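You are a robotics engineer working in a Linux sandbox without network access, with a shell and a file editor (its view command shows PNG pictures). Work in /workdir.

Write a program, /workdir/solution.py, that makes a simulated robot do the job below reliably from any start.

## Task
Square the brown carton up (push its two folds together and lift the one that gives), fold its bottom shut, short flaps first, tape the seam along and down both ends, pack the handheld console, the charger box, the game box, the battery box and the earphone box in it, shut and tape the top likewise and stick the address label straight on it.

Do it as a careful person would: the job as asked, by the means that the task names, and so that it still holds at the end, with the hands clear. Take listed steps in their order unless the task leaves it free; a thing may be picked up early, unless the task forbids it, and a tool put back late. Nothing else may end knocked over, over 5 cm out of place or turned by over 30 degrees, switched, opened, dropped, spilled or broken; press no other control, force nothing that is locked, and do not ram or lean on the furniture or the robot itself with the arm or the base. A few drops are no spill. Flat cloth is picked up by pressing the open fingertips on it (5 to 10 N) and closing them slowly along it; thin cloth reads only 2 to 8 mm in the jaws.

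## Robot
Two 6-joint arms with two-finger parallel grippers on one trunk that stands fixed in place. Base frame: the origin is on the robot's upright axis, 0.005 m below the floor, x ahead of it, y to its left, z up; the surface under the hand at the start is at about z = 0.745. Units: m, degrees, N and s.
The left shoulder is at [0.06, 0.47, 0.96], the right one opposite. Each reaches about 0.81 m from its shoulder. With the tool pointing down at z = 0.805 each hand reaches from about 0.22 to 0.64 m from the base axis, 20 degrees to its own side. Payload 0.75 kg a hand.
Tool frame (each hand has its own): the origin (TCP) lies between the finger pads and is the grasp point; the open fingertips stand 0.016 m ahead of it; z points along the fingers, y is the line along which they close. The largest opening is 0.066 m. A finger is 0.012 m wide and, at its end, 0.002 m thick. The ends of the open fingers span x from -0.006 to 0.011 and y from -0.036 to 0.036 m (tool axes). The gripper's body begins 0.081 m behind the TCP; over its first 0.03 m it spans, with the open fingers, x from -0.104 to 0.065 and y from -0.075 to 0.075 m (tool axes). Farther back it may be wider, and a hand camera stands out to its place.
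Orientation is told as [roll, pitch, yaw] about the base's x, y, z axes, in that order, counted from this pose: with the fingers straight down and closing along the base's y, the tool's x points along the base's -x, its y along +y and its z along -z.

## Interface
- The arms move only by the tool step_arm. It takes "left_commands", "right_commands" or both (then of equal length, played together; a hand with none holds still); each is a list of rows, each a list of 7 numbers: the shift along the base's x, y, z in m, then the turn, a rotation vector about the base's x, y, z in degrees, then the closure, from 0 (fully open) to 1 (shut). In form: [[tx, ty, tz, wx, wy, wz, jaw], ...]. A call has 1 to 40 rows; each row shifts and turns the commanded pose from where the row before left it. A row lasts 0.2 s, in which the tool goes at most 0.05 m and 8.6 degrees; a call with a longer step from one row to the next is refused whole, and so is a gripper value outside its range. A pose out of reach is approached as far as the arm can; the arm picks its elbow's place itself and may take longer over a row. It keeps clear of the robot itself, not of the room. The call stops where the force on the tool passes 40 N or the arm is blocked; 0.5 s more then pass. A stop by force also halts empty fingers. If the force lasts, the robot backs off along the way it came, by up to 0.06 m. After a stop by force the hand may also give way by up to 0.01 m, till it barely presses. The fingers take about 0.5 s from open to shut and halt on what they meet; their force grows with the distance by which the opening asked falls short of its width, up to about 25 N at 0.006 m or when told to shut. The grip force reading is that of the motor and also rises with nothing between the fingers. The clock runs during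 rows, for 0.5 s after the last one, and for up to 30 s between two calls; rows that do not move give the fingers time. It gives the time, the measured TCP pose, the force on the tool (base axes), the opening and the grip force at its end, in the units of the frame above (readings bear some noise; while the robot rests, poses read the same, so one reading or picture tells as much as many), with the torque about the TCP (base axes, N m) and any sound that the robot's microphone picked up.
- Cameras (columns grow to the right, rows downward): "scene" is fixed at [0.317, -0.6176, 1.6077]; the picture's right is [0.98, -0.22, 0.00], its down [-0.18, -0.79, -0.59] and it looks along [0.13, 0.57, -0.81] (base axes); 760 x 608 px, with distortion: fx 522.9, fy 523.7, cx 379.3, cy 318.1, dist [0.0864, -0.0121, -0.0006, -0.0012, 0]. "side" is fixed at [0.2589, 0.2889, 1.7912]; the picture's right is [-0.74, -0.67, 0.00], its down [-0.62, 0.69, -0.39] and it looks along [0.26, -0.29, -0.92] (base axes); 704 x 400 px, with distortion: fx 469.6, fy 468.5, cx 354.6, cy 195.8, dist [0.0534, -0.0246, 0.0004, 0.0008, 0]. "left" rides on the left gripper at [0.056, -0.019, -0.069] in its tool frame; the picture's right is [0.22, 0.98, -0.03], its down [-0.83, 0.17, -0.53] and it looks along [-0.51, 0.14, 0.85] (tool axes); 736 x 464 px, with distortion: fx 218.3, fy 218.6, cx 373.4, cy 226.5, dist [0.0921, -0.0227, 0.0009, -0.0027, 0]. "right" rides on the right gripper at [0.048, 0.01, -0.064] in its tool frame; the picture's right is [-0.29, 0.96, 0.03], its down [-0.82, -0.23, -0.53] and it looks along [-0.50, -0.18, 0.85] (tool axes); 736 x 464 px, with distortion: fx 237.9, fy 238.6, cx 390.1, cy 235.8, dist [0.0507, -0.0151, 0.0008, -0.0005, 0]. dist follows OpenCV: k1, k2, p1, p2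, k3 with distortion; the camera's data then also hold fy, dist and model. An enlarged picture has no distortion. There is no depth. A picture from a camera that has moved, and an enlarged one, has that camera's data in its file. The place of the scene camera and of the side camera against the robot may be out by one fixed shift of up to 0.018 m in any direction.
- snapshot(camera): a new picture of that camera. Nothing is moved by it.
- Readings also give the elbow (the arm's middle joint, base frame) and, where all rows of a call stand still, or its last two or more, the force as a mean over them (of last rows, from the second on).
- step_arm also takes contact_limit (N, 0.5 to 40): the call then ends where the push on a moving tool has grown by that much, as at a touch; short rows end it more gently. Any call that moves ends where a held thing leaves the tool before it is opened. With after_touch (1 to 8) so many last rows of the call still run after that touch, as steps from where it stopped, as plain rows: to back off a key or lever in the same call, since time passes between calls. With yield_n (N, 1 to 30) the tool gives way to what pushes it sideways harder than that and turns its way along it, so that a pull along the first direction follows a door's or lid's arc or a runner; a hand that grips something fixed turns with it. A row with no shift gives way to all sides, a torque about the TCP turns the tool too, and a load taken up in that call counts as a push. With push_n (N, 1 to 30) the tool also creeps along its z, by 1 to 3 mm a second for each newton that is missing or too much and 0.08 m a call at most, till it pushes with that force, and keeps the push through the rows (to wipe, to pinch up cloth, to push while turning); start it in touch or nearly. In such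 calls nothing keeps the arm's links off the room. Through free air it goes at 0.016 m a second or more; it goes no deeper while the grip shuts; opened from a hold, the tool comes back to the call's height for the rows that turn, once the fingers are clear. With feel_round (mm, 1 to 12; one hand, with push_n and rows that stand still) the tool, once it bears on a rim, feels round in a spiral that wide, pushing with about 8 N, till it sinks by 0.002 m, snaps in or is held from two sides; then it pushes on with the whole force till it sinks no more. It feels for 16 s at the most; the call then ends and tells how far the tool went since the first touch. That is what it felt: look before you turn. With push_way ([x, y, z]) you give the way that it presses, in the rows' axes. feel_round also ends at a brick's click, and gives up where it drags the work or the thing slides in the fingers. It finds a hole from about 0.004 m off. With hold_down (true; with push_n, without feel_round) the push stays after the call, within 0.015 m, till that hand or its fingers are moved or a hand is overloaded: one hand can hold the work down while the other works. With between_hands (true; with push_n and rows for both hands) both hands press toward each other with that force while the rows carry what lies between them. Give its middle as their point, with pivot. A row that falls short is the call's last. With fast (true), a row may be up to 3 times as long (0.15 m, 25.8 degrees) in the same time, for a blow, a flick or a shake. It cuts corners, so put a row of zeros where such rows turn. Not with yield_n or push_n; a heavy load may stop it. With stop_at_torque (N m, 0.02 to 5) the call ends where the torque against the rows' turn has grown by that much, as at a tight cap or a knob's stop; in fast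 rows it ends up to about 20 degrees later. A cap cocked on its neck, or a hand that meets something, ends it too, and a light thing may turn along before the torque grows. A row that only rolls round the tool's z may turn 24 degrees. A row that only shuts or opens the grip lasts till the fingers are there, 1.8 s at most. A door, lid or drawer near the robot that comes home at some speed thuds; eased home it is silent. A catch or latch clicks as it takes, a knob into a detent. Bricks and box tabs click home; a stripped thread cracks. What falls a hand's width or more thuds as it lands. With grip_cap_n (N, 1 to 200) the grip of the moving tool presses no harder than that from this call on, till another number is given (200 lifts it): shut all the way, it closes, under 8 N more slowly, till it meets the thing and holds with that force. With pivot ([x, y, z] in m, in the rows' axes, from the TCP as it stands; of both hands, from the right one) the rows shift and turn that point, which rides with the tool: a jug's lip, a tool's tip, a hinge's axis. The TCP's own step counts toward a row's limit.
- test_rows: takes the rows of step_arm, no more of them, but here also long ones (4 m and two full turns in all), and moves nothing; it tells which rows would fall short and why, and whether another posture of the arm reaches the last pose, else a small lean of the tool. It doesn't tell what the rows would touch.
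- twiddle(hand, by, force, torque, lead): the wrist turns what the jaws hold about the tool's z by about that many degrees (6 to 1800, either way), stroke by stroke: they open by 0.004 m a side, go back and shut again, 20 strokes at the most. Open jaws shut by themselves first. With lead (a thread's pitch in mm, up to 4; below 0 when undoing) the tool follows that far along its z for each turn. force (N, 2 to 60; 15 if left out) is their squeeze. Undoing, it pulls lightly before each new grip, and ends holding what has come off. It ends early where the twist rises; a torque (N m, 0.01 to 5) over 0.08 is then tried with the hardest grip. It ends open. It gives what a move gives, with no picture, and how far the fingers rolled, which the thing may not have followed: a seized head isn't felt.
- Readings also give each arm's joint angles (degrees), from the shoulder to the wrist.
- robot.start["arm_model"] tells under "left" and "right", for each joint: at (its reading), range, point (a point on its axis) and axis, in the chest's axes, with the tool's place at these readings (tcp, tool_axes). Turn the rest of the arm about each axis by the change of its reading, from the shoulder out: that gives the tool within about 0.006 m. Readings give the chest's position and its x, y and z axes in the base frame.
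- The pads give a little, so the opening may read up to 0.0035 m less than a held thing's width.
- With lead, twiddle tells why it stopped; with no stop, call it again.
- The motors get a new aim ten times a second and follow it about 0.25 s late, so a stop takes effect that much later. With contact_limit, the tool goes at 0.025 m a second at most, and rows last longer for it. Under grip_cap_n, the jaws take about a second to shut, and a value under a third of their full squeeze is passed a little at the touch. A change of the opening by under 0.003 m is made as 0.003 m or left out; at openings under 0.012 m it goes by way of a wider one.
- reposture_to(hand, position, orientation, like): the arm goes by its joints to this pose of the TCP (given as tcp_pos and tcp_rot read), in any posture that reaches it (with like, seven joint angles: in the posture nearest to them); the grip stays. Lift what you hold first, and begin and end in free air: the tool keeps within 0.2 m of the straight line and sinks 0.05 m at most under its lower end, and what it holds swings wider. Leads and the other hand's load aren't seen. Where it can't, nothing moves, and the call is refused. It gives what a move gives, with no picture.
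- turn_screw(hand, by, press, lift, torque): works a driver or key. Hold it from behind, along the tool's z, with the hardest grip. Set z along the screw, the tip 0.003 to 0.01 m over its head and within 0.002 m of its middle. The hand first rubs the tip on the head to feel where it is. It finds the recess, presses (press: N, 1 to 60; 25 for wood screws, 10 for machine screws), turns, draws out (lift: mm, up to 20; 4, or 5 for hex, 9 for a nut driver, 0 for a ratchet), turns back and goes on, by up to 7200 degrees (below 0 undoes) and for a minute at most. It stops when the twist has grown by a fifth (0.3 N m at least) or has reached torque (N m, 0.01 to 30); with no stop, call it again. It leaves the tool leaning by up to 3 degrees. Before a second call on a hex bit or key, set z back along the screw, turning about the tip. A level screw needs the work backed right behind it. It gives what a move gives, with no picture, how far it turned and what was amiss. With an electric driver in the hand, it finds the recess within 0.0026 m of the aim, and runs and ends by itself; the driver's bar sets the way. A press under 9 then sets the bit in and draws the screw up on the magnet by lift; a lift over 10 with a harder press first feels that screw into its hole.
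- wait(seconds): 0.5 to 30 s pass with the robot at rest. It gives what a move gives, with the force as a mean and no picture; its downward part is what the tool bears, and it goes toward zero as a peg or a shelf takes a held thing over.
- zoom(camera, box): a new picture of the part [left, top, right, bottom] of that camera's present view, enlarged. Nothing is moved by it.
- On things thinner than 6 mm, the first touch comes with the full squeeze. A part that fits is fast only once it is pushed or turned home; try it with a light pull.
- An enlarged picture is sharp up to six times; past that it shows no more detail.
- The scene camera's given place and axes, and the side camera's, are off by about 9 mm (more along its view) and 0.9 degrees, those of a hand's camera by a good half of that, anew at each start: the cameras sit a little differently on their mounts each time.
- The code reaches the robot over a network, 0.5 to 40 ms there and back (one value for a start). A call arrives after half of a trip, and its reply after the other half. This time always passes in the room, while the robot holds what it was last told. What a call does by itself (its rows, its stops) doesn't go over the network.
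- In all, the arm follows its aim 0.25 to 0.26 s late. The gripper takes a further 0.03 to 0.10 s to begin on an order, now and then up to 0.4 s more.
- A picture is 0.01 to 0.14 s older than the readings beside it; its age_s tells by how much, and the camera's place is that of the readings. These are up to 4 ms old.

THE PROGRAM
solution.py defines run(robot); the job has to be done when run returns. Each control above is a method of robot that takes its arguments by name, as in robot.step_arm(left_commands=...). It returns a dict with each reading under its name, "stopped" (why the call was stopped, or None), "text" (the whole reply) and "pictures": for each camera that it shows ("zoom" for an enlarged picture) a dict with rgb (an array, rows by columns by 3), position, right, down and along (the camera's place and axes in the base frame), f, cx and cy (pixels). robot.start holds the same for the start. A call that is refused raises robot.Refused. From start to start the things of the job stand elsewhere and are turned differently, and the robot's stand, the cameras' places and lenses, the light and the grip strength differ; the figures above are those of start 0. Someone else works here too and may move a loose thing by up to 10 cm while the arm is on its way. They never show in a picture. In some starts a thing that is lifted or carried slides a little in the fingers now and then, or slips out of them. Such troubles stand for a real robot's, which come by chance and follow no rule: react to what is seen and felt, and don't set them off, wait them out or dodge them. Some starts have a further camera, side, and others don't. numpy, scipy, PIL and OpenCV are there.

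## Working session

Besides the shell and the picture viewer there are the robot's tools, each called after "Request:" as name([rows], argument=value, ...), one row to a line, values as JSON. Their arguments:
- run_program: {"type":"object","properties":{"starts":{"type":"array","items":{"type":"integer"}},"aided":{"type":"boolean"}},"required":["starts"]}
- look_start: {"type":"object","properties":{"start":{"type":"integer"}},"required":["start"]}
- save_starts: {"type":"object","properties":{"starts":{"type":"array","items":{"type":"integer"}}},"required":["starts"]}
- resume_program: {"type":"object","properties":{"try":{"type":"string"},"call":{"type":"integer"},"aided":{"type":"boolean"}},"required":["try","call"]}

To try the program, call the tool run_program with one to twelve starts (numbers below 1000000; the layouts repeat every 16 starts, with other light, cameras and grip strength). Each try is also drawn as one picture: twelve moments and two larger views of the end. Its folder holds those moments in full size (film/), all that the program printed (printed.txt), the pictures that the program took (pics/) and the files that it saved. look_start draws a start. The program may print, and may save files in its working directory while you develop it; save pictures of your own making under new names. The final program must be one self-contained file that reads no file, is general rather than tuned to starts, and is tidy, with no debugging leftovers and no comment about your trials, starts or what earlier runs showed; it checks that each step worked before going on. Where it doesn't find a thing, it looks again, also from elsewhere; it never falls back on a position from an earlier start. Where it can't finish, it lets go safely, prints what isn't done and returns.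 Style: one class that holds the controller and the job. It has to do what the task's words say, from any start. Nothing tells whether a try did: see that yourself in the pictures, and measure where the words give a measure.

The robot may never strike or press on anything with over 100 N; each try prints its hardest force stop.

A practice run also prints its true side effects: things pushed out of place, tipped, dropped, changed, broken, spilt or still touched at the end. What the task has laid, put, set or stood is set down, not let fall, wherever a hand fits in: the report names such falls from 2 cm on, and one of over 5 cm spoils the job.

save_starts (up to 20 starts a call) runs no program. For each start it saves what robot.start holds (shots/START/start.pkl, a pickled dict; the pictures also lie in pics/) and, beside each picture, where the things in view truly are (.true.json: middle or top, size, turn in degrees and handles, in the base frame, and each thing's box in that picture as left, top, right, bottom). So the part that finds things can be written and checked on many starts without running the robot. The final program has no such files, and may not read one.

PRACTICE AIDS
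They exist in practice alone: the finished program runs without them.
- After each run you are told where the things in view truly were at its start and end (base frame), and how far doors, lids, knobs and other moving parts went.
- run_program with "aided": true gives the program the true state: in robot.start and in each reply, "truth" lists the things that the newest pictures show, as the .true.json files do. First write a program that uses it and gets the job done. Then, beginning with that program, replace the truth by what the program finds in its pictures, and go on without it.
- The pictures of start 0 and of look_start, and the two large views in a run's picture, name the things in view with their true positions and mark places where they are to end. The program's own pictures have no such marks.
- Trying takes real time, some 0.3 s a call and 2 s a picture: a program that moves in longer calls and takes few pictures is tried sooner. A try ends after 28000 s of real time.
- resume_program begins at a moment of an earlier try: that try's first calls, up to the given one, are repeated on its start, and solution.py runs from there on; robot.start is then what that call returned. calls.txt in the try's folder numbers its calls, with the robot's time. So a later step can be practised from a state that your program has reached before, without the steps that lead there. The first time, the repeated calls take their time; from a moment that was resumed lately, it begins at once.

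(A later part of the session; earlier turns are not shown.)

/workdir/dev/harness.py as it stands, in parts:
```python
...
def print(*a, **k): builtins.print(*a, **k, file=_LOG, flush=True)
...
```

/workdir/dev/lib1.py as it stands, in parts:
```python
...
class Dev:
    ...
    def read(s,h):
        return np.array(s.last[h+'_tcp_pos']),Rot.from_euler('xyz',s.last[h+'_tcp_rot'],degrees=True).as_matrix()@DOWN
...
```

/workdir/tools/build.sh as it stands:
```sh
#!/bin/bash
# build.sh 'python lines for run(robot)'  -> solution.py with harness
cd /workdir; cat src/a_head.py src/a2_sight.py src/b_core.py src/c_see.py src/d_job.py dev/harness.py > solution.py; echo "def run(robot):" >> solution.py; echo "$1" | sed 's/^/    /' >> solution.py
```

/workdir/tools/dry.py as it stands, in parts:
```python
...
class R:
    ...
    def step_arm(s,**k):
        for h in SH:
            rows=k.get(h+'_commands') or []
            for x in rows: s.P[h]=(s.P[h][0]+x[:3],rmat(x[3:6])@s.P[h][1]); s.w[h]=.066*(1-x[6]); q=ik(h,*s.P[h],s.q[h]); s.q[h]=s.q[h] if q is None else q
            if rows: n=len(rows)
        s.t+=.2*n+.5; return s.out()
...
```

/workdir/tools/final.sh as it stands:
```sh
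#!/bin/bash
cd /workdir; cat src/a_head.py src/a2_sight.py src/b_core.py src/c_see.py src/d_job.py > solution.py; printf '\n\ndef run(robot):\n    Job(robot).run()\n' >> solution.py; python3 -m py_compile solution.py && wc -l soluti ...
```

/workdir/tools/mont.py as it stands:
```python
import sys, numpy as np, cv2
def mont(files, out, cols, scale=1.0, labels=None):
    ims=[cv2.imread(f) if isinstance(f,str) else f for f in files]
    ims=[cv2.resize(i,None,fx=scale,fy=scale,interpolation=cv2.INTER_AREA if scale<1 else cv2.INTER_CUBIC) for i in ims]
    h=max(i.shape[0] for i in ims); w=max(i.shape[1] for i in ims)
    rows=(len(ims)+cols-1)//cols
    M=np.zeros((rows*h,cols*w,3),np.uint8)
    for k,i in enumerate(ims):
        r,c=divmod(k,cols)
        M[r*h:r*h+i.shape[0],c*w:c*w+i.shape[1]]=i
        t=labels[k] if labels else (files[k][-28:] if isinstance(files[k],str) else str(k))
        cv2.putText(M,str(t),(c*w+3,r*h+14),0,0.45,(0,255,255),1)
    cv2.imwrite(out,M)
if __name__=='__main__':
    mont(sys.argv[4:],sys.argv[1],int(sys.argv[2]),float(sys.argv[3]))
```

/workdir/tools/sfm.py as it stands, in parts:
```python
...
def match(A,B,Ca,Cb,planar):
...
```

```bash
cd /workdir && sed -n '120,220p' dev/harness.py; awk '/== pack/,/== short2/' runs/110_start138/log.txt | cut -c1-220 | head -50; cat tools/res.sh
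```

```text
    def withdraw(s):
        print('  MISHAP', s.n, sys.exc_info()[1]); s.show(); s.peek(at=(s.pose('left').place + s.pose('right').place) / 2, half=.3, cameras=s.fixed); Job.withdraw(s)
    def see_label_at(s, *a):
        s.subject = 'hanging'; o = Job.see_label_at(s, *a); t = s.spot('address label', 90)
        print('  hanging', None if o is None else r(o, K4[:3], 1), None if t is None else r(t[:3] - s.label_spot(), K4[:3]), scores(), '#%d' % s.nl); return o
    def clasp(s, hand, what, width, *a):
        if DRY: s.expect = width
        Job.clasp(s, hand, what, width, *a); print('  clasp', what, r([width, s.width(hand)], 1e3, 1))
    def release(s, hand):
        Job.release(s, hand); s.expect = 0
    def see_rest(s):
        if DRY:
            next(s.looks(s.on_table(ABREAST, .09)[0], .2, BOTH_EYES)); s.upright = not s.upright; s.rim = LOW if s.taped[TALL] else TALL; s.carton = np.r_[ABREAST, np.zeros(5)]; return
        s.subject = 'rest'; Job.see_rest(s); s.tell(*(('stands', s.carton, s.true_carton(), K8) if s.upright else ('lies', s.sleeve, s.true_sleeve(), K8[:4])))
    def see_tape(s):
        CONTRAST.clear(); Job.see_tape(s); print('  tape', s.taped[s.rim], *[''.join('%x' % min(15, int(c * 10)) if c == c else '.' for c in cs) for cs in CONTRAST], '#%d' % s.nl)
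        if DRY: s.taped[s.rim] = True
    def stow(s, name):
        Job.stow(s, name)
        if DRY: s.packed[name] = s.items[name]
    def see_packing(s):
        old = dict(s.packed)
        if DRY: s.keepitems, s.items = s.items, {}
        Job.see_packing(s); m, e, l = s.on_table(s.carton)
        print('  inside', *['%s%s/%d' % (n[:3], r(np.array([e, l, Z]) @ (s.ever[n]['centre'] - m), 1e3), s.ever[n]['tilt']) for n in s.packed if n not in old and n in s.ever])
    def see_sleeve(s, *a, **k):
        Job.see_sleeve(s, *a, **k); s.tell('sleeve t%.1f' % (1e3 * s.table), s.sleeve, s.true_sleeve(), K8[:4])
    def see_carton(s, *a, **k):
        Job.see_carton(s, *a, **k); s.tell('carton', s.carton, None if DRY else s.true_carton(), K8)
    def see_gun(s, *a, **k):
        Job.see_gun(s, *a, **k); s.tell('gun', s.gun, s.spot('red tape gun'), K4)
    def see_label(s, *a, **k):
        Job.see_label(s, *a, **k); s.tell('label', s.label, s.spot('address label', 90), K4)
    def item_error(s, n, it):
        t = s.spot(n); return None if t is None else r([*(it[:2] - t[:2]), wrap(it[2] - t[2], 90 if 'ear' in n else 180), s.table + it[4] + size_of(n, it)[2] / 2 - t[3]], K4)
    def see_items(s, *a):
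        s.subject = 'items'
        if DRY:
            old = s.__dict__.get('keepitems', {}); T = lambda n, t: np.array([*t['centre'][:2], t['yaw'], t['size'][0] / ITEMS[n][0][0], .008, 0, 0, 0])
            for t in SWEEPS[0]: s.fly(s.vantage('left', np.array([.2 + .3 * t[0], .21 + .5 * t[1], 1.13]), np.r_[t, .76]))
            s.items = {n: old.get(n, T(n, s.ever[n])) for n in ITEMS if n not in s.packed}; return
        Job.see_items(s, *a); print('  items', *['%s%s%s' % (n[:3], '*' * int(it[7]) + ('~%d,%d' % tuple(it[5:7]) if it[5] else ''), s.item_error(n, it)) for n, it in s.items.items()], scores(), '#%d' % s.nl)
    def fit_item(s, views, name, spot, spread, *a):
        o = Job.fit_item(s, views, name, spot, spread, *a)
        if spread[2] < 30: print('  item', name, r(o[0], [1e3, 1e3, 1, 100, 1e3, 1, 1, 1]), s.item_error(name, o[0]), scores())
        return o
    def drag(s, name, spot):
        print('  drag', name, s.items[name][:3], spot); Job.drag(s, name, spot); s.items[name][:3] = spot
    def true_held(s):
        g = s.T.get('red tape gun')
        if not g or DRY: return None
        p, R = s.pose('right')[:2]; G = (g['centre'] - p) @ R; H = (g['handles'][0] - p) @ R; A = s.held[1]
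        return G, Rotation.align_vectors([H - G], [A @ [-.094, -.0172, 0]])[0].as_matrix() @ A
    def see_gun_in_hand(s):
        s.subject = 'held'; old = s.held; Job.see_gun_in_hand(s); D = lambda t, u: t and (r((t[0] - u[0]) @ u[1], 1e3), r(turn_of(t[1] @ u[1].T) @ u[1], 1, 1))
        print('  held', D(s.held, old), 'true-seen', D(s.true_held(), s.held), scores())
    def state(s):
        o = Dev.state(s)
        if 'label' in s.stage: t = s.T.get('address label'); return t and '%s %s %s %s' % (t['centre'], t['yaw'], t['tilt'], t['foot_top_z'])
        if s.load['right'] > 3 and s.true_held():
            G, A = s.true_held(); p, R = s.pose('right')[:2]; c = s.true_carton(); m, e, l = s.on_table(s.carton if c is None else c, s.rim)
            o = 'roller %s slip %s box %s' % (r(np.array([e, l, Z]) @ (p + R @ (G + A @ ROLLER) - m), 1e3), r(turn_of(A @ s.held[1].T) @ s.held[1]), None if c is None else r(c * [1e3, 1e3, 1, 1, 1, 1, 1, 1]))
        return o

def drive(s, stages, first=None, last=None, verbose=()):
    names = [n for n, _ in stages]
    try:
        for n, f in stages[names.index(first) if first else 0: names.index(last) + 1 if last else None]:
            s.stage = n; s.verbose = n in verbose and not DRY; s.save(n); f()
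        s.save('end')
    except Exception: print('\n'.join(l[:200] for l in traceback.format_exc().split('\n')[3:] if l[:3] != '   ')); s.show()

def chain(s):
    return list(zip('survey table open square stand short1 slide1 long1 tape1 flip splay items pack short2 slide3 long2 tape2 label tidy'.split(), [f for _, f in s.steps()]))
K4 = np.array([1e3, 1e3, 1, 1e3]); K8 = np.array([1e3, 1e3, 1, 1, 1, 1, 1, 1])
DRY = bool(os.environ.get('DRY')); QUICK = False
== pack call 267 t 479 cpu 42
   268 l [607, 561, 829] err [1, 1, 3] F [2, 0, 0] w66.1/0 q3 57 backT=-62 backW=90 frontT=-62 rightB=89 rightW=89 C[508, 50, 789] -92/90
  item charger box [605, 561, 18, 102, 8, 0, 0, 0] [-2, 1, 0, -1] [0.66]
   270 l [606, 562, 799] err [1, 1, 1] F [-2, 0, -2] w66.1/0 q3 59 backT=-62 backW=90 frontT=-62 rightB=89 rightW=89 C[508, 50, 789] -92/90
   271 l [605, 562, 763] err [0, 1, 1] F [1, 0, -1] w66.1/0 q3 60 backT=-62 backW=90 frontT=-62 rightB=89 rightW=89 C[508, 50, 789] -92/90
   272 l [605, 561, 763] err [0, 1, 0] F [1, 0, -1] w48.1/11 q3 60 backT=-62 backW=90 frontT=-62 rightB=89 rightW=89 C[508, 50, 789] -92/90
  clasp the charger box [49.0, 48.1]
   273 l [604, 561, 826] err [-1, 0, -2] F [2, 0, -1] w48.1/11 q3 57 backT=-62 backW=90 frontT=-62 rightB=89 rightW=89 C[508, 50, 789] -92/90
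   274 l [433, 82, 964] err [0, -1, 0] F [1, 1, 0] w48.1/11 q3 64 backT=-62 backW=90 frontT=-62 leftB=89 leftW=89 rightW=89 C[508, 50, 789] -92/90
   275 l [398, 53, 799] err [0, -1, 1] F [0, 0, 0] w48.1/11 q3 66 backB=90 backT=-62 backW=90 frontB=90 leftB=89 leftW=89 rightB=89 rightW=89 C[508, 50, 789] -92/90
   276 l [398, 52, 765] err [0, -2, 7] F [0, 0, 7] w48.2/12 q3 67 backB=90 backT=-62 backW=90 frontB=90 leftB=89 leftW=89 rightB=89 rightW=89 C[509, 49, 789] -92/90
   277 l [397, 53, 761] err [0, -2, 3] F [1, 2, 2] w59.0/0 q3 67 backB=90 backT=-62 backW=90 frontB=90 leftB=89 leftW=89 rightB=89 rightW=89 C[509, 49, 789] -92/90
   278 l [432, 83, 963] err [-1, -1, -1] F [0, 0, -1] w59.0/0 q3 64 backT=-62 backW=90 frontT=-61 leftB=89 leftW=89 rightW=89 C[508, 48, 789] -92/90
   279 l [322, 231, 1046] err [-2, 0, -2] F [1, -1, -1] w66.1/0 q3 90 r [331, -159, 1057] err [1, -1, -1] F [0, 0, 0] w65.9/0 q3 82 backT=-62 backW=90 frontT=-61 leftW=89 rightW=89 C[508, 48, 789] -92/90
  carton [431, 51, -92, 1, 2, 0, -63, -60] err [0, 1, 0, 1, 2, 0, -1, 2] [0.28] #33
   284 l [407, 102, 965] err [-1, 0, -1] F [0, 0, -1] w66.1/0 q3 74 backB=90 backT=-62 backW=90 frontT=-61 leftB=89 leftW=89 C[508, 48, 789] -92/90
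   286 l [383, 356, 1035] err [0, -2, -1] F [-2, 1, -2] w66.1/0 q3 84 backT=-62 backW=90 frontT=-61 leftW=89 rightW=89 C[508, 48, 789] -92/90
   288 l [387, 464, 1036] err [2, 0, 0] F [0, 1, 0] w66.1/0 q3 90 backT=-62 backW=90 frontT=-61 rightW=89 C[508, 48, 789] -92/90
  item charger box [398, 52, -2, 104, 1, 0, 0, 0] [0, 0, 0, -4] [0.2, 0.35, 0.16, 0.16, 0.17, 0.08, 0.26, 0.31, 0.49]
  item charger box [398, 52, -1, 104, 1, 0, 0, 0] [0, 0, 1, -4] [0.49]
  items han[0, 3, 0, -4] gam[0, 0, -1, -3] bat[-1, 0, 0, -3] ear[-1, 0, 0, -2] [0.25, 0.44, 0.31, 0.13, 0.08, 0.31, 0.38, 0.18, 0.18, 0.38] #37
  inside cha[0, -33, 23]/0
   292 l [617, 462, 816] err [-1, 0, 3] F [1, -1, -2] w66.1/0 q3 55 backT=-62 backW=90 leftW=89 rightW=89 C[508, 48, 789] -92/90
  item game box [617, 463, -45, 104, 8, 0, 0, 0] [-2, 1, 1, -2] [0.59]
   294 l [618, 462, 785] err [1, -1, 1] F [1, 0, -1] w66.1/0 q3 57 backT=-62 backW=90 leftW=89 rightW=89 C[508, 48, 789] -92/90
   295 l [617, 462, 748] err [0, -1, -1] F [-3, -1, 0] w66.1/0 q3 57 backT=-62 backW=90 leftW=89 rightW=89 C[508, 48, 789] -92/90
   296 l [615, 463, 745] err [-2, 0, -4] F [-7, -1, -1] w52.0/11 q3 57 backT=-62 backW=90 frontT=-61 leftW=89 rightW=89 C[508, 48, 789] -92/90
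  clasp the game box [53.9, 52.0]
   297 l [616, 463, 812] err [-1, 0, -2] F [0, -1, 0] w52.6/13 q3 55 backT=-62 backW=90 leftW=89 rightW=89 C[508, 48, 789] -92/90
   298 l [432, 82, 950] err [-1, 1, -1] F [1, 0, 1] w52.0/11 q3 65 backT=-62 backW=90 frontT=-61 leftB=89 leftW=89 rightW=89 C[508, 48, 789] -92/90
   299 l [447, -19, 787] err [0, -1, 2] F [1, -1, 0] w52.0/11 q3 56 backB=90 backW=90 frontB=90 frontT=-61 leftB=89 rightB=89 rightW=89 C[508, 48, 789] -92/90
   300 l [448, -21, 767] err [1, -2, 7] F [-3, 3, 4] w52.0/11 q3 56 backB=90 backW=90 frontB=90 frontT=-62 leftB=89 rightB=89 rightW=89 C[508, 48, 789] -92/90
   301 l [448, -18, 760] err [1, 0, 0] F [-6, 7, 0] w63.2/0 q3 56 backB=90 backW=90 frontB=90 frontT=-69 leftB=89 rightB=89 rightW=89 C[508, 48, 789] -92/90
   302 l [433, 81, 951] err [0, 0, -1] F [1, -2, 0] w63.2/0 q3 65 backT=-62 backW=90 frontT=-62 leftB=89 leftW=89 rightW=89 C[508, 48, 789] -92/90
   303 l [324, 232, 1045] err [0, 1, -2] F [0, -1, 0] w66.1/0 q3 90 r [331, -160, 1057] err [0, -2, -1] F [0, -1, -1] w65.9/0 q3 82 backT=-62 backW=90 frontT=-62 leftW=89 rightW=89 C[508, 48, 789] -92/90
  carton [431, 51, -92, 1, 1, 0, -63, -60] err [0, 1, 0, 1, 1, 0, -1, 2] [0.27] #39
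   308 l [408, 102, 966] err [0, 0, 0] F [1, 0, -1] w66.1/0 q3 74 backB=90 backT=-62 backW=90 frontT=-62 leftB=89 leftW=89 C[508, 48, 789] -92/90
   310 l [383, 359, 1036] err [0, 1, 0] F [1, -1, -1] w66.1/0 q3 84 backT=-62 backW=90 frontT=-62 leftW=89 rightW=89 C[508, 48, 789] -92/90
   312 l [386, 462, 1036] err [1, -1, 0] F [1, 0, -1] w66.1/0 q3 90 backT=-62 backW=90 frontT=-62 rightW=89 C[508, 48, 789] -92/90
  item game box [449, -25, -1, 102, 9, 0, 0, 0] [-1, 1, 2, 0] [0.24, 0.36, 0.13, 0.16, 0.17, 0.08, 0.25, 0.31, 0.46]
  item game box [449, -26, -2, 102, 7, 0, 0, 0] [-1, 0, 1, -1] [0.46]
  items han[0, 3, -1, -4] bat[-2, 0, 0, -2] ear[-1, 1, 1, -3] [0.34, 0.31, 0.11, 0.08, 0.31, 0.37, 0.15, 0.15, 0.37] #43
  inside gam[76, 21, 18]/0
  drag handheld console [  0.703   0.543 -84.131] [  0.603   0.543 -84.131]
   316 l [708, 542, 823] err [-1, -1, 1] F [1, 0, 0] w16.4/0 q3 66 backT=-62 backW=90 frontT=-62 rightB=89 rightW=89 C[508, 48, 789] -92/90
   317 l [609, 544, 810] err [-1, 2, -2] F [0, 0, 0] w16.4/0 q3 80 backT=-62 backW=90 frontT=-62 rightB=89 rightW=89 C[508, 48, 789] -92/90
   318 l [323, 233, 1046] err [-1, 2, -1] F [-1, 0, -1] w66.1/0 q3 90 r [330, -160, 1057] err [0, -2, 0] F [-4, -4, -5] w65.9/0 q3 82 backT=-62 backW=90 frontT=-62 leftW=89 rightW=89 C[508, 48, 789] -92/90
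  carton [432, 51, -92, 1, 1, 0, -61, -60] err [1, 1, 0, 1, 1, 0, 1, 2] [0.27] #44
   323 l [409, 103, 966] err [1, 1, 1] F [1, 0, 0] w66.1/0 q3 74 backB=90 backT=-62 backW=90 frontT=-62 leftB=89 leftW=89 C[508, 48, 789] -92/90
   325 l [384, 357, 1035] err [1, -1, -1] F [0, -1, 0] w66.1/0 q3 84 backT=-62 backW=90 frontT=-62 leftW=89 rightW=89 C[508, 48, 789] -92/90
#!/bin/bash
# res.sh RUN STAGE [LAST] : build for resuming; prints call number
cd /workdir; L=None; [ -n "$3" ] && L="'$3'"; tools/build.sh "s=Aided(robot,'$1/$2'); s.chunk=${CHUNK:-0}; ${PRE:-pass}; drive(s,chain(s),'$2',$L,[n for n,_ in chain(s)])"; grep "== $2 " runs/$1/log.txt
```

```bash
cd /workdir && cat > tmp/q7.py <<'E'
import re,glob,sys
for f in sorted(sum((glob.glob(f'runs/{p}/log.txt') for p in sys.argv[1:]),[])):
    L=open(f).read().split('\n')
    t=[re.search(r'table ([\d.]+) ([\d.]+)',l) for l in L if ' table ' in l and 'wall' in l]
    for i,l in enumerate(L):
        m=re.match(r'  clasp the (game|handheld)',l)
        if m and 'MISHAP' not in ''.join(L[i:i+7]):
            o=[re.search(r'l (\[.*?\] err \[.*?\] F \[.*?\] w[\d.]+)',k) for k in L[i+4:i+6]]
            ins=next((k for k in L[i:i+30] if k.startswith('  inside')),'')
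            print(f[5:-8],m[1][:4],*[x and x[1] for x in o],ins[9:], sep=' | ')
E
python3 tmp/q7.py '10[68]_*' '11[01]_*' | sort -t'|' -k2,2 -s
```

```text
106_start62 | game | [443, -19, 766] err [3, -1, 5] F [1, -1, 1] w55.0 | [443, -18, 763] err [2, 0, 2] F [-3, 4, -1] w66.0 | gam[71, 18, 17]/0
106_start63 | game | [446, -11, 771] err [3, 0, 4] F [0, 1, 2] w48.4 | [444, -11, 767] err [2, 0, 0] F [-8, 7, 0] w59.2 | gam[68, 21, 16]/0
106_start65 | game | [439, -22, 762] err [3, -1, 2] F [-2, 1, 0] w52.1 | [440, -22, 762] err [3, -1, 2] F [0, 0, 1] w63.1 | gam[69, 27, 17]/0
106_start71 | game | [446, -20, 769] err [2, -3, 4] F [0, 0, 2] w52.8 | [445, -18, 765] err [1, -1, 0] F [-8, 8, 0] w63.8 | gam[73, 15, 16]/0
106_start72 | game | [447, -22, 780] err [2, -2, 5] F [0, 0, 2] w50.2 | [447, -21, 777] err [1, 0, 1] F [-8, 7, 0] w61.2 | gam[72, 19, 13]/0
106_start92 | game | [444, -17, 771] err [2, -2, 4] F [0, 1, 2] w48.6 | [443, -15, 766] err [1, 0, -1] F [2, -2, 0] w59.5 | gam[78, 20, 18]/0
108_start112 | game | [437, -22, 773] err [1, -1, 4] F [1, 0, 1] w52.6 | [437, -21, 771] err [1, 0, 1] F [-7, 7, 0] w63.6 | gam[73, 21, 18]/0
108_start114 | game | [434, -20, 773] err [0, 0, 3] F [-4, 4, 1] w47.1 | [434, -20, 772] err [0, 0, 2] F [-3, 4, 2] w58.1 | gam[75, 17, 16]/0
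108_start116 | game | [439, -17, 772] err [0, 0, 2] F [-1, 1, 3] w48.2 | [439, -17, 771] err [1, 0, 1] F [-5, 5, 0] w59.2 | gam[71, 13, 19]/0
108_start117 | game | [445, -15, 772] err [2, 0, 2] F [-7, 8, 2] w49.0 | [446, -15, 771] err [2, 0, 1] F [-3, 3, 1] w59.8 | gam[70, 22, 16]/0
108_start123 | game | [441, -16, 761] err [1, 0, 2] F [-3, 4, 1] w46.8 | [441, -16, 759] err [1, 1, 1] F [-2, 1, 0] w58.0 | gam[69, 19, 17]/0
108_start134 | game | [451, -17, 765] err [1, 0, 2] F [-4, 4, 1] w51.5 | [452, -17, 765] err [2, 0, 2] F [-2, 3, 0] w62.5 | gam[70, 19, 17]/0
110_start112 | game | [445, -20, 773] err [2, 0, 4] F [1, -2, 2] w52.6 | [444, -19, 771] err [1, 0, 2] F [-2, 2, -1] w63.6 | gam[69, 21, 18]/0
110_start138 | game | [448, -21, 767] err [1, -2, 7] F [-3, 3, 4] w52.0 | [448, -18, 760] err [1, 0, 0] F [-6, 7, 0] w63.2 | gam[76, 21, 18]/0
110_start139 | game | [439, -19, 762] err [2, 1, 4] F [-4, 4, 1] w46.8 | [438, -18, 760] err [1, 1, 1] F [-9, 9, 0] w57.8 | gam[70, 20, 16]/0
110_start140 | game | [449, -18, 772] err [2, -1, 4] F [-1, 1, 1] w48.5 | [449, -17, 768] err [1, 1, 0] F [-11, 11, 0] w59.5 | gam[75, 23, 18]/0
110_start143 | game | [440, -19, 772] err [1, 0, 5] F [0, 1, 1] w48.5 | [440, -18, 769] err [1, 1, 2] F [-8, 8, 0] w59.2 | gam[65, 18, 16]/0
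110_start150 | game | [440, -16, 767] err [1, -1, 4] F [0, 1, 1] w51.5 | [440, -15, 764] err [1, 1, 1] F [-7, 7, -1] w62.5 | gam[70, 20, 17]/0
111_start112 | game | [444, -21, 773] err [2, -1, 4] F [0, 0, 1] w52.6 | [444, -22, 772] err [1, -1, 3] F [2, -2, 0] w63.6 | gam[72, 19, 18]/0
106_start62 | hand | [429, 122, 763] err [1, 2, 1] F [0, 1, -1] w54.6 | [430, 123, 762] err [1, 2, 0] F [-3, 3, -1] w65.6 | han[-72, -4, 17]/0
106_start63 | hand | [435, 128, 767] err [1, 0, 0] F [-1, 0, 0] w51.3 | [435, 128, 767] err [1, 0, 0] F [-4, 5, -1] w62.3 | han[-73, -2, 17]/0
106_start65 | hand | [430, 119, 762] err [1, 1, 2] F [-3, 3, 1] w53.2 | [430, 120, 760] err [1, 2, 0] F [-2, 2, 0] w64.2 | han[-73, 6, 17]/0
106_start71 | hand | [433, 121, 767] err [0, -1, 2] F [0, 0, 1] w51.0 | [433, 120, 766] err [0, -2, 1] F [1, 0, -1] w61.9 | han[-70, -4, 16]/0
106_start72 | hand | [436, 116, 775] err [1, -3, -1] F [-2, 2, 0] w53.5 | [436, 116, 775] err [1, -3, -1] F [-5, 5, 0] w64.5 | han[-68, 3, 14]/0
106_start92 | hand | [429, 122, 768] err [1, -2, 1] F [0, 0, -1] w53.6 | [428, 123, 766] err [1, -1, -2] F [-1, 1, -2] w64.8 | han[-64, -2, 19]/0
108_start112 | hand | [431, 117, 768] err [-1, -1, -1] F [-1, 2, -1] w53.6 | [431, 118, 768] err [-1, 0, -2] F [-5, 6, -1] w64.5 | han[-68, 2, 18]/0
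108_start114 | hand | [427, 118, 771] err [-2, -1, 1] F [0, 0, -1] w54.0 | [427, 119, 769] err [-2, -1, -2] F [-8, 8, -1] w65.0 | han[-64, -2, 17]/0
108_start116 | hand | [428, 121, 771] err [0, 0, 1] F [-1, 1, 0] w51.1 | [428, 121, 771] err [0, 0, 1] F [-2, 3, -1] w62.3 | han[-69, -4, 20]/0
108_start117 | hand | [432, 122, 770] err [1, -2, 1] F [0, 1, -1] w54.6 | [432, 123, 769] err [0, -1, 0] F [-3, 3, -1] w65.5 | han[-68, 2, 18]/0
108_start123 | hand | [429, 125, 757] err [-1, 2, -1] F [-7, 8, -1] w51.5 | [430, 126, 759] err [1, 3, 0] F [-7, 9, 7] w61.3 | han[-75, -2, 18]/0
108_start134 | hand | [436, 122, 763] err [0, -1, 0] F [0, 0, -1] w53.0 | [436, 122, 762] err [0, 0, -1] F [-4, 5, -1] w64.0 | han[-70, -1, 17]/0
110_start112 | hand | [435, 120, 768] err [0, 0, -1] F [-2, 2, 0] w53.6 | [435, 120, 765] err [0, 0, -4] F [-4, 5, -1] w64.5 | han[-69, 2, 18]/0
110_start138 | hand | [435, 118, 768] err [1, -2, 8] F [-4, 4, 6] w53.6 | [436, 119, 764] err [2, -1, 4] F [-1, 3, 4] w64.1 | han[-76, 2, 19]/0
110_start139 | hand | [429, 119, 760] err [1, -1, 2] F [0, 2, 5] w51.5 | [431, 120, 762] err [3, 0, 3] F [0, 1, 9] w61.4 | han[-72, -1, 17]/0
110_start140 | hand | [436, 121, 768] err [-1, -1, 0] F [-5, 5, -2] w53.8 | [436, 121, 765] err [-1, -1, -2] F [2, -3, -1] w64.8 | han[-65, -4, 19]/0
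110_start143 | hand | [432, 120, 769] err [0, -1, 1] F [0, 0, -1] w51.4 | [432, 121, 767] err [0, 0, 0] F [-6, 8, -1] w62.2 | han[-75, -5, 17]/0
110_start150 | hand | [431, 124, 763] err [0, 1, 0] F [-6, 7, -1] w53.0 | [431, 124, 762] err [0, 1, -1] F [-9, 11, -1] w64.0 | han[-70, -6, 17]/0
111_start112 | hand | [434, 120, 768] err [-1, 0, -1] F [-1, 1, 0] w53.6 | [434, 121, 767] err [-1, 1, -2] F [-8, 10, -2] w64.5 | han[-69, 1, 18]/0
```

```bash
cd /workdir && cp -r src tmp/src_112 && cat > solution.py <<'E'
def show(tag, s):
    print(tag, s['left_tcp_pos'], s['left_tcp_rot'], s['left_wrist_force'], s['left_width'],
          [(t['name'][:5], [round(float(v), 4) for v in t['centre']], t['tilt'], t.get('foot_top_z')) for t in s.get('truth') or [] if t['name'] in ('handheld console', 'game box', 'brown carton inside')])
def run(robot):
    show('at', robot.start)
    for i in range(4):
        show('down', robot.step_arm(left_commands=[[0, 0, -0.003, 0, 0, 0, 1]]))
    robot.snapshot(camera='left')
E
```

```text
(no output)
```

Request:
resume_program(try="114_start5021", call=331, aided=true)

```text
start 5021: the program crashed; ended at 563 s after 0 calls; force stops 0; side effects: pk handheld is still touched; pk charger is still touched; picture: runs/115_start5021/film.png
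truly, at the start (base frame, m): brown carton middle [0.473, 0.128, 0.744], turned -93.0 degrees; handheld console middle [0.734, 0.376, 0.761], turned 48.0 degrees; brown carton inside top [0.428, 0.131, 0.821], turned -93.0 degrees; charger box middle [0.692, 0.458, 0.768], turned -12.0 degrees; game box middle [0.622, 0.372, 0.76], turned -76.0 degrees; battery box middle [0.576, 0.541, 0.761], turned -99.0 degrees; earphone box middle [0.549, 0.428, 0.764], turned -52.0 degrees; address label middle [0.422, -0.364, 0.826], turned -88.0 degrees; brown carton back bottom flap middle [0.376, -0.017, 0.754], turned to 0.0 degrees (shut 90.0, open 0.0); brown carton back wall middle [0.465, -0.021, 0.754], turned to 178.0 degrees (shut 90.0, open 0.0); brown carton front bottom flap middle [0.384, 0.133, 0.744], turned to 0.0 degrees (shut 90.0, open 0.0); brown carton left bottom flap middle [0.39, 0.168, 0.751], turned to 0.0 degrees (shut 90.0, open 0.0); brown carton back top flap middle [0.554, -0.026, 0.754], turned to 0.0 degrees (shut 90.0, open 0.0); brown carton left wall middle [0.474, 0.163, 0.751], turned to 2.0 degrees (shut 90.0, open 0.0); red tape gun middle [0.477, -0.244, 0.78], turned 2.0 degrees; brown carton front top flap middle [0.561, 0.124, 0.744], turned to 0.0 degrees (shut 90.0, open 0.0)
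truly, at the end (base frame, m): brown carton middle [0.513, 0.051, 0.795], turned -92.0 degrees; handheld console middle [0.443, 0.119, 0.781], turned -2.0 degrees; brown carton inside top [0.436, 0.054, 0.75], turned -92.0 degrees; charger box middle [0.404, 0.055, 0.763], turned -3.0 degrees; game box middle [0.455, -0.014, 0.759], turned -3.0 degrees; battery box middle [0.549, 0.528, 0.761], turned -100.0 degrees; earphone box middle [0.549, 0.428, 0.764], turned -52.0 degrees; address label middle [0.422, -0.365, 0.826], turned -88.0 degrees; brown carton left bottom flap middle [0.439, 0.127, 0.748], turned to 89.9 degrees (shut 90.0, open 0.0); brown carton left wall middle [0.44, 0.165, 0.795], turned to 89.3 degrees (shut 90.0, open 0.0); brown carton front bottom flap middle [0.475, 0.053, 0.745], turned to 90.2 degrees (shut 90.0, open 0.0); brown carton back bottom flap middle [0.397, 0.054, 0.745], turned to 90.2 degrees (shut 90.0, open 0.0); brown carton back wall middle [0.359, 0.056, 0.795], turned to 90.7 degrees (shut 90.0, open 0.0); brown carton left top flap middle [0.44, 0.166, 0.88], turned to -0.1 degrees (shut 90.0, open 0.0); brown carton right bottom flap middle [0.433, -0.02, 0.748], turned to 89.9 degrees (shut 90.0, open 0.0); brown carton front top flap middle [0.547, 0.05, 0.862], turned to -64.0 degrees (shut 90.0, open 0.0)
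truly, parts that move: brown carton back bottom flap turns from 90 (shut) to 0 (open) degrees: 0 at the start, -2.5 to 90.3 on the way, 90.2 at the end; brown carton back wall turns from 90 (shut) to 0 (open) degrees: 178 at the start, 45 to 178 on the way, 90.7 at the end; brown carton front bottom flap turns from 90 (shut) to 0 (open) degrees: 0 at the start, 0 to 90.3 on the way, 90.2 at the end; brown carton left bottom flap turns from 90 (shut) to 0 (open) degrees: 0 at the start, 0 to 141.3 on the way, 89.9 at the end; brown carton back top flap turns from 90 (shut) to 0 (open) degrees: 0 at the start, -102.4 to 1.9 on the way, -60.3 at the end; brown carton left wall turns from 90 (shut) to 0 (open) degrees: 2 at the start, 2 to 135 on the way, 89.3 at the end; brown carton front top flap turns from 90 (shut) to 0 (open) degrees: 0 at the start, -108.5 to 3 on the way, -64 at the end; brown carton left top flap turns from 90 (shut) to 0 (open) degrees: 0 at the start, -0.1 to 0 on the way, -0.1 at the end
Traceback (most recent call last):
  File "solution.py", line 5, in run
    show('at', robot.start)
    ~~~~^^^^^^^^^^^^^^^^^^^
  File "solution.py", line 3, in show
    [(t['name'][:5], [round(float(v), 4) for v in t['centre']], t['tilt'], t.get('foot_top_z')) for t in s.get('truth') or [] if t['name'] in ('handheld console', 'game box', 'brown carton inside')])
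                                                  ~^^^^^^^^^^
KeyError: 'centre'
```

Request:
resume_program(try="114_start5022", call=350, aided=true)

```text
start 5022: the program crashed; ended at 591 s after 0 calls; force stops 0; side effects: pk game is still touched; pk charger is still touched; picture: runs/116_start5022/film.png
truly, at the start (base frame, m): brown carton middle [0.462, 0.116, 0.737], turned -96.0 degrees; handheld console middle [0.514, 0.419, 0.753], turned -110.0 degrees; brown carton inside top [0.418, 0.121, 0.814], turned -96.0 degrees; charger box middle [0.588, 0.404, 0.762], turned 67.0 degrees; game box middle [0.607, 0.512, 0.753], turned 5.0 degrees; battery box middle [0.705, 0.376, 0.754], turned 57.0 degrees; earphone box middle [0.705, 0.504, 0.758], turned 64.0 degrees; address label middle [0.341, -0.365, 0.819], turned -101.0 degrees; brown carton back bottom flap middle [0.358, -0.023, 0.746], turned to 0.0 degrees (shut 90.0, open 0.0); brown carton left bottom flap middle [0.382, 0.16, 0.744], turned to 0.0 degrees (shut 90.0, open 0.0); brown carton right bottom flap middle [0.358, -0.059, 0.74], turned to -0.0 degrees (shut 90.0, open 0.0); brown carton left wall middle [0.466, 0.151, 0.744], turned to 2.0 degrees (shut 90.0, open 0.0); brown carton back wall middle [0.446, -0.033, 0.746], turned to 178.0 degrees (shut 90.0, open 0.0); brown carton front bottom flap middle [0.374, 0.126, 0.737], turned to 0.0 degrees (shut 90.0, open 0.0); brown carton right wall middle [0.442, -0.068, 0.74], turned to 2.0 degrees (shut 90.0, open 0.0); black job board middle [0.619, 0.452, 0.739], turned -95.0 degrees
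truly, at the end (base frame, m): brown carton middle [0.499, 0.047, 0.788], turned -93.0 degrees; handheld console middle [0.425, 0.119, 0.753], turned 176.0 degrees; brown carton inside top [0.422, 0.051, 0.743], turned -93.0 degrees; charger box middle [0.395, 0.051, 0.758], turned -2.0 degrees; game box middle [0.439, -0.02, 0.776], turned -3.0 degrees; battery box middle [0.705, 0.376, 0.754], turned 57.0 degrees; earphone box middle [0.705, 0.504, 0.758], turned 64.0 degrees; address label middle [0.341, -0.366, 0.819], turned -100.0 degrees; brown carton right bottom flap middle [0.418, -0.024, 0.741], turned to 89.9 degrees (shut 90.0, open 0.0); brown carton right wall middle [0.417, -0.062, 0.788], turned to 89.2 degrees (shut 90.0, open 0.0); brown carton front bottom flap middle [0.461, 0.049, 0.737], turned to 90.2 degrees (shut 90.0, open 0.0); brown carton back bottom flap middle [0.384, 0.051, 0.737], turned to 90.2 degrees (shut 90.0, open 0.0); brown carton right top flap middle [0.417, -0.062, 0.873], turned to -0.0 degrees (shut 90.0, open 0.0); brown carton back wall middle [0.345, 0.053, 0.788], turned to 90.8 degrees (shut 90.0, open 0.0); brown carton front top flap middle [0.533, 0.045, 0.856], turned to -63.0 degrees (shut 90.0, open 0.0); brown carton left bottom flap middle [0.426, 0.123, 0.741], turned to 89.9 degrees (shut 90.0, open 0.0)
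truly, parts that move: brown carton back bottom flap turns from 90 (shut) to 0 (open) degrees: 0 at the start, -2.7 to 90.3 on the way, 90.2 at the end; brown carton left bottom flap turns from 90 (shut) to 0 (open) degrees: 0 at the start, 0 to 141 on the way, 89.9 at the end; brown carton right bottom flap turns from 90 (shut) to 0 (open) degrees: -0 at the start, -0 to 140.4 on the way, 89.9 at the end; brown carton left wall turns from 90 (shut) to 0 (open) degrees: 2 at the start, 2 to 90.4 on the way, 89.2 at the end; brown carton back wall turns from 90 (shut) to 0 (open) degrees: 178 at the start, 45 to 178 on the way, 90.8 at the end; brown carton front bottom flap turns from 90 (shut) to 0 (open) degrees: 0 at the start, 0 to 90.3 on the way, 90.2 at the end; brown carton right wall turns from 90 (shut) to 0 (open) degrees: 2 at the start, 2 to 135 on the way, 89.2 at the end; brown carton left top flap turns from 90 (shut) to 0 (open) degrees: 0 at the start, 0 to 0 on the way, 0 at the end
Traceback (most recent call last):
  File "solution.py", line 5, in run
    show('at', robot.start)
    ~~~~^^^^^^^^^^^^^^^^^^^
  File "solution.py", line 3, in show
    [(t['name'][:5], [round(float(v), 4) for v in t['centre']], t['tilt'], t.get('foot_top_z')) for t in s.get('truth') or [] if t['name'] in ('handheld console', 'game box', 'brown carton inside')])
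                                                  ~^^^^^^^^^^
KeyError: 'centre'
```

```bash
cd /workdir && tools/final.sh; cmp solution.py tmp/solution_112.py && echo same
```

```text
1487 solution.py
same
```

```bash
cd /workdir && cat > solution.py <<'E'
def show(tag, s):
    print(tag, s['left_tcp_pos'], s['left_wrist_force'], s['left_width'],
          [(t['name'][:5], [round(float(v), 4) for v in t['centre']], t['tilt'], t.get('foot_top_z')) for t in s.get('truth') or [] if t['name'] in ('handheld console', 'game box', 'charger box')])
def run(robot):
    show('at', robot.start)
    for i in range(4):
        show('down', robot.step_arm(left_commands=[[0, 0, -0.003, 0, 0, 0, 1]]))
    robot.snapshot(camera='left')
E
```

```text
(no output)
```

Request:
resume_program(try="114_start5022", call=350, aided=true)

```text
start 5022: the program ran to its end; ended at 594 s after 5 calls; force stops 0; side effects: pk game is still touched; pk carton front top is still touched; picture: runs/117_start5022/film.png
truly, at the start (base frame, m): brown carton middle [0.462, 0.116, 0.737], turned -96.0 degrees; handheld console middle [0.514, 0.419, 0.753], turned -110.0 degrees; brown carton inside top [0.418, 0.121, 0.814], turned -96.0 degrees; charger box middle [0.588, 0.404, 0.762], turned 67.0 degrees; game box middle [0.607, 0.512, 0.753], turned 5.0 degrees; battery box middle [0.705, 0.376, 0.754], turned 57.0 degrees; earphone box middle [0.705, 0.504, 0.758], turned 64.0 degrees; address label middle [0.341, -0.365, 0.819], turned -101.0 degrees; brown carton back bottom flap middle [0.358, -0.023, 0.746], turned to 0.0 degrees (shut 90.0, open 0.0); brown carton left bottom flap middle [0.382, 0.16, 0.744], turned to 0.0 degrees (shut 90.0, open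 0.0); brown carton right bottom flap middle [0.358, -0.059, 0.74], turned to -0.0 degrees (shut 90.0, open 0.0); brown carton left wall middle [0.466, 0.151, 0.744], turned to 2.0 degrees (shut 90.0, open 0.0); brown carton back wall middle [0.446, -0.033, 0.746], turned to 178.0 degrees (shut 90.0, open 0.0); brown carton front bottom flap middle [0.374, 0.126, 0.737], turned to 0.0 degrees (shut 90.0, open 0.0); brown carton right wall middle [0.442, -0.068, 0.74], turned to 2.0 degrees (shut 90.0, open 0.0); black job board middle [0.619, 0.452, 0.739], turned -95.0 degrees
truly, at the end (base frame, m): brown carton middle [0.499, 0.047, 0.788], turned -93.0 degrees; handheld console middle [0.425, 0.119, 0.753], turned 176.0 degrees; brown carton inside top [0.422, 0.051, 0.743], turned -93.0 degrees; charger box middle [0.392, 0.052, 0.757], turned -4.0 degrees; game box middle [0.44, -0.019, 0.763], turned -4.0 degrees; battery box middle [0.705, 0.376, 0.754], turned 57.0 degrees; earphone box middle [0.705, 0.504, 0.758], turned 64.0 degrees; address label middle [0.341, -0.366, 0.819], turned -100.0 degrees; brown carton right bottom flap middle [0.418, -0.024, 0.741], turned to 89.8 degrees (shut 90.0, open 0.0); brown carton right wall middle [0.417, -0.062, 0.788], turned to 89.2 degrees (shut 90.0, open 0.0); brown carton front bottom flap middle [0.461, 0.049, 0.737], turned to 90.2 degrees (shut 90.0, open 0.0); brown carton back bottom flap middle [0.384, 0.051, 0.737], turned to 90.2 degrees (shut 90.0, open 0.0); brown carton right top flap middle [0.417, -0.062, 0.873], turned to -0.0 degrees (shut 90.0, open 0.0); brown carton back wall middle [0.345, 0.053, 0.788], turned to 90.8 degrees (shut 90.0, open 0.0); brown carton front top flap middle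 [0.536, 0.045, 0.849], turned to -73.6 degrees (shut 90.0, open 0.0); brown carton left bottom flap middle [0.426, 0.123, 0.741], turned to 89.9 degrees (shut 90.0, open 0.0)
truly, parts that move: brown carton back bottom flap turns from 90 (shut) to 0 (open) degrees: 0 at the start, 0 to 90.2 on the way, 90.2 at the end; brown carton left bottom flap turns from 90 (shut) to 0 (open) degrees: 0 at the start, 0 to 89.9 on the way, 89.9 at the end; brown carton right bottom flap turns from 90 (shut) to 0 (open) degrees: -0 at the start, -0 to 89.9 on the way, 89.8 at the end; brown carton left wall turns from 90 (shut) to 0 (open) degrees: 2 at the start, 2 to 2 on the way, 2 at the end; brown carton back wall turns from 90 (shut) to 0 (open) degrees: 178 at the start, 90.8 to 178 on the way, 90.8 at the end; brown carton front bottom flap turns from 90 (shut) to 0 (open) degrees: 0 at the start, 0 to 90.2 on the way, 90.2 at the end; brown carton right wall turns from 90 (shut) to 0 (open) degrees: 2 at the start, 2 to 89.2 on the way, 89.2 at the end; brown carton right top flap turns from 90 (shut) to 0 (open) degrees: -0 at the start, -0 to -0 on the way, -0 at the end
at [0.438, -0.0149, 0.7828] [1.6, -2.3, 7.6] 0.055 [('handh', [0.425, 0.119, 0.753], 0, [0.743, 0.763]), ('charg', [0.395, 0.051, 0.758], 0, [0.739, 0.776]), ('game ', [0.439, -0.02, 0.776], 25, [0.754, 0.797])]
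down [0.4382, -0.0156, 0.7823] [0.4, -0.1, 9.8] 0.055 [('handh', [0.425, 0.119, 0.753], 0, [0.743, 0.763]), ('charg', [0.395, 0.051, 0.758], 0, [0.739, 0.776]), ('game ', [0.44, -0.021, 0.775], 25, [0.754, 0.797])]
down [0.438, -0.0135, 0.772] [2.3, -2.5, 4.1] 0.055 [('handh', [0.425, 0.119, 0.753], 0, [0.743, 0.763]), ('charg', [0.392, 0.052, 0.757], 0, [0.739, 0.776]), ('game ', [0.439, -0.019, 0.765], 25, [0.744, 0.786])]
down [0.4381, -0.0131, 0.7709] [-2.2, 3.0, 7.5] 0.055 [('handh', [0.425, 0.119, 0.753], 0, [0.743, 0.763]), ('charg', [0.392, 0.052, 0.757], 0, [0.739, 0.776]), ('game ', [0.439, -0.018, 0.764], 25, [0.743, 0.785])]
down [0.4383, -0.0137, 0.7702] [-0.3, 0.4, 8.1] 0.055 [('handh', [0.425, 0.119, 0.753], 0, [0.743, 0.763]), ('charg', [0.392, 0.052, 0.757], 0, [0.739, 0.776]), ('game ', [0.44, -0.019, 0.763], 25, [0.743, 0.784])]
```

Request:
resume_program(try="114_start5021", call=331, aided=true)

```text
start 5021: the program ran to its end; ended at 566 s after 5 calls; force stops 0; side effects: pk handheld is still touched; pk charger is still touched; pk handheld does not stay where it was left; picture: runs/118_start5021/film.png
truly, at the start (base frame, m): brown carton middle [0.473, 0.128, 0.744], turned -93.0 degrees; handheld console middle [0.734, 0.376, 0.761], turned 48.0 degrees; brown carton inside top [0.428, 0.131, 0.821], turned -93.0 degrees; charger box middle [0.692, 0.458, 0.768], turned -12.0 degrees; game box middle [0.622, 0.372, 0.76], turned -76.0 degrees; battery box middle [0.576, 0.541, 0.761], turned -99.0 degrees; earphone box middle [0.549, 0.428, 0.764], turned -52.0 degrees; address label middle [0.422, -0.364, 0.826], turned -88.0 degrees; brown carton back bottom flap middle [0.376, -0.017, 0.754],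 turned to 0.0 degrees (shut 90.0, open 0.0); brown carton back wall middle [0.465, -0.021, 0.754], turned to 178.0 degrees (shut 90.0, open 0.0); brown carton front bottom flap middle [0.384, 0.133, 0.744], turned to 0.0 degrees (shut 90.0, open 0.0); brown carton left bottom flap middle [0.39, 0.168, 0.751], turned to 0.0 degrees (shut 90.0, open 0.0); brown carton back top flap middle [0.554, -0.026, 0.754], turned to 0.0 degrees (shut 90.0, open 0.0); brown carton left wall middle [0.474, 0.163, 0.751], turned to 2.0 degrees (shut 90.0, open 0.0); red tape gun middle [0.477, -0.244, 0.78], turned 2.0 degrees; brown carton front top flap middle [0.561, 0.124, 0.744], turned to 0.0 degrees (shut 90.0, open 0.0)
truly, at the end (base frame, m): brown carton middle [0.513, 0.051, 0.795], turned -92.0 degrees; handheld console middle [0.445, 0.119, 0.78], turned -2.0 degrees; brown carton inside top [0.436, 0.054, 0.75], turned -92.0 degrees; charger box middle [0.405, 0.055, 0.763], turned -3.0 degrees; game box middle [0.455, -0.015, 0.759], turned -3.0 degrees; battery box middle [0.549, 0.528, 0.761], turned -100.0 degrees; earphone box middle [0.549, 0.428, 0.764], turned -52.0 degrees; address label middle [0.422, -0.365, 0.826], turned -88.0 degrees; brown carton left bottom flap middle [0.439, 0.127, 0.748], turned to 89.8 degrees (shut 90.0, open 0.0); brown carton left wall middle [0.441, 0.165, 0.795], turned to 89.3 degrees (shut 90.0, open 0.0); brown carton front bottom flap middle [0.475, 0.052, 0.744], turned to 90.1 degrees (shut 90.0, open 0.0); brown carton back bottom flap middle [0.398, 0.054, 0.745], turned to 90.1 degrees (shut 90.0, open 0.0); brown carton back wall middle [0.359, 0.056, 0.795], turned to 90.7 degrees (shut 90.0, open 0.0); brown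 carton left top flap middle [0.441, 0.165, 0.88], turned to -0.1 degrees (shut 90.0, open 0.0); brown carton right bottom flap middle [0.433, -0.02, 0.748], turned to 89.8 degrees (shut 90.0, open 0.0); brown carton front top flap middle [0.547, 0.05, 0.862], turned to -64.0 degrees (shut 90.0, open 0.0)
truly, parts that move: brown carton back bottom flap turns from 90 (shut) to 0 (open) degrees: 0 at the start, 0 to 90.2 on the way, 90.1 at the end; brown carton back wall turns from 90 (shut) to 0 (open) degrees: 178 at the start, 90.7 to 178 on the way, 90.7 at the end; brown carton front bottom flap turns from 90 (shut) to 0 (open) degrees: 0 at the start, 0 to 90.2 on the way, 90.1 at the end; brown carton left bottom flap turns from 90 (shut) to 0 (open) degrees: 0 at the start, 0 to 89.9 on the way, 89.8 at the end; brown carton back top flap turns from 90 (shut) to 0 (open) degrees: 0 at the start, 0 to 0 on the way, 0 at the end; brown carton left wall turns from 90 (shut) to 0 (open) degrees: 2 at the start, 2 to 89.3 on the way, 89.3 at the end; brown carton front top flap turns from 90 (shut) to 0 (open) degrees: 0 at the start, -64 to 0 on the way, -64 at the end; brown carton left top flap turns from 90 (shut) to 0 (open) degrees: -0.1 at the start, -0.1 to -0.1 on the way, -0.1 at the end
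at [0.4386, 0.1138, 0.7894] [1.8, -3.6, 14.4] 0.0538 [('handh', [0.443, 0.119, 0.781], 24, [0.761, 0.801]), ('charg', [0.404, 0.055, 0.763], 0, [0.746, 0.781]), ('game ', [0.455, -0.014, 0.759], 0, [0.75, 0.768])]
down [0.4396, 0.1137, 0.7887] [1.2, 1.3, 15.0] 0.0538 [('handh', [0.444, 0.119, 0.781], 24, [0.761, 0.801]), ('charg', [0.405, 0.055, 0.763], 0, [0.746, 0.781]), ('game ', [0.455, -0.015, 0.759], 0, [0.75, 0.768])]
down [0.4397, 0.1137, 0.7886] [-5.4, 6.9, 16.1] 0.0538 [('handh', [0.444, 0.119, 0.781], 24, [0.761, 0.801]), ('charg', [0.405, 0.055, 0.763], 0, [0.746, 0.781]), ('game ', [0.455, -0.015, 0.759], 0, [0.75, 0.768])]
down [0.4407, 0.1134, 0.7886] [2.1, -1.5, 20.4] 0.0535 [('handh', [0.445, 0.119, 0.78], 23, [0.76, 0.801]), ('charg', [0.405, 0.055, 0.763], 0, [0.746, 0.781]), ('game ', [0.455, -0.015, 0.759], 0, [0.75, 0.768])]
down [0.4409, 0.1134, 0.7885] [-3.5, 4.1, 21.5] 0.0535 [('handh', [0.445, 0.119, 0.78], 23, [0.76, 0.801]), ('charg', [0.405, 0.055, 0.763], 1, [0.746, 0.781]), ('game ', [0.455, -0.015, 0.759], 0, [0.75, 0.768])]
```

```bash
cd /workdir && tools/final.sh; cmp solution.py tmp/solution_112.py && echo same; ls -d runs/11[5-9]*; python3 tools/mont.py tmp/v.png 2 1 $(for d in $(ls -dt runs/* | head -2); do ls $d/pics/*left.png | tail -1; done)
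```

```text
1487 solution.py
same
runs/115_start5021
runs/116_start5022
runs/117_start5022
runs/118_start5021
```

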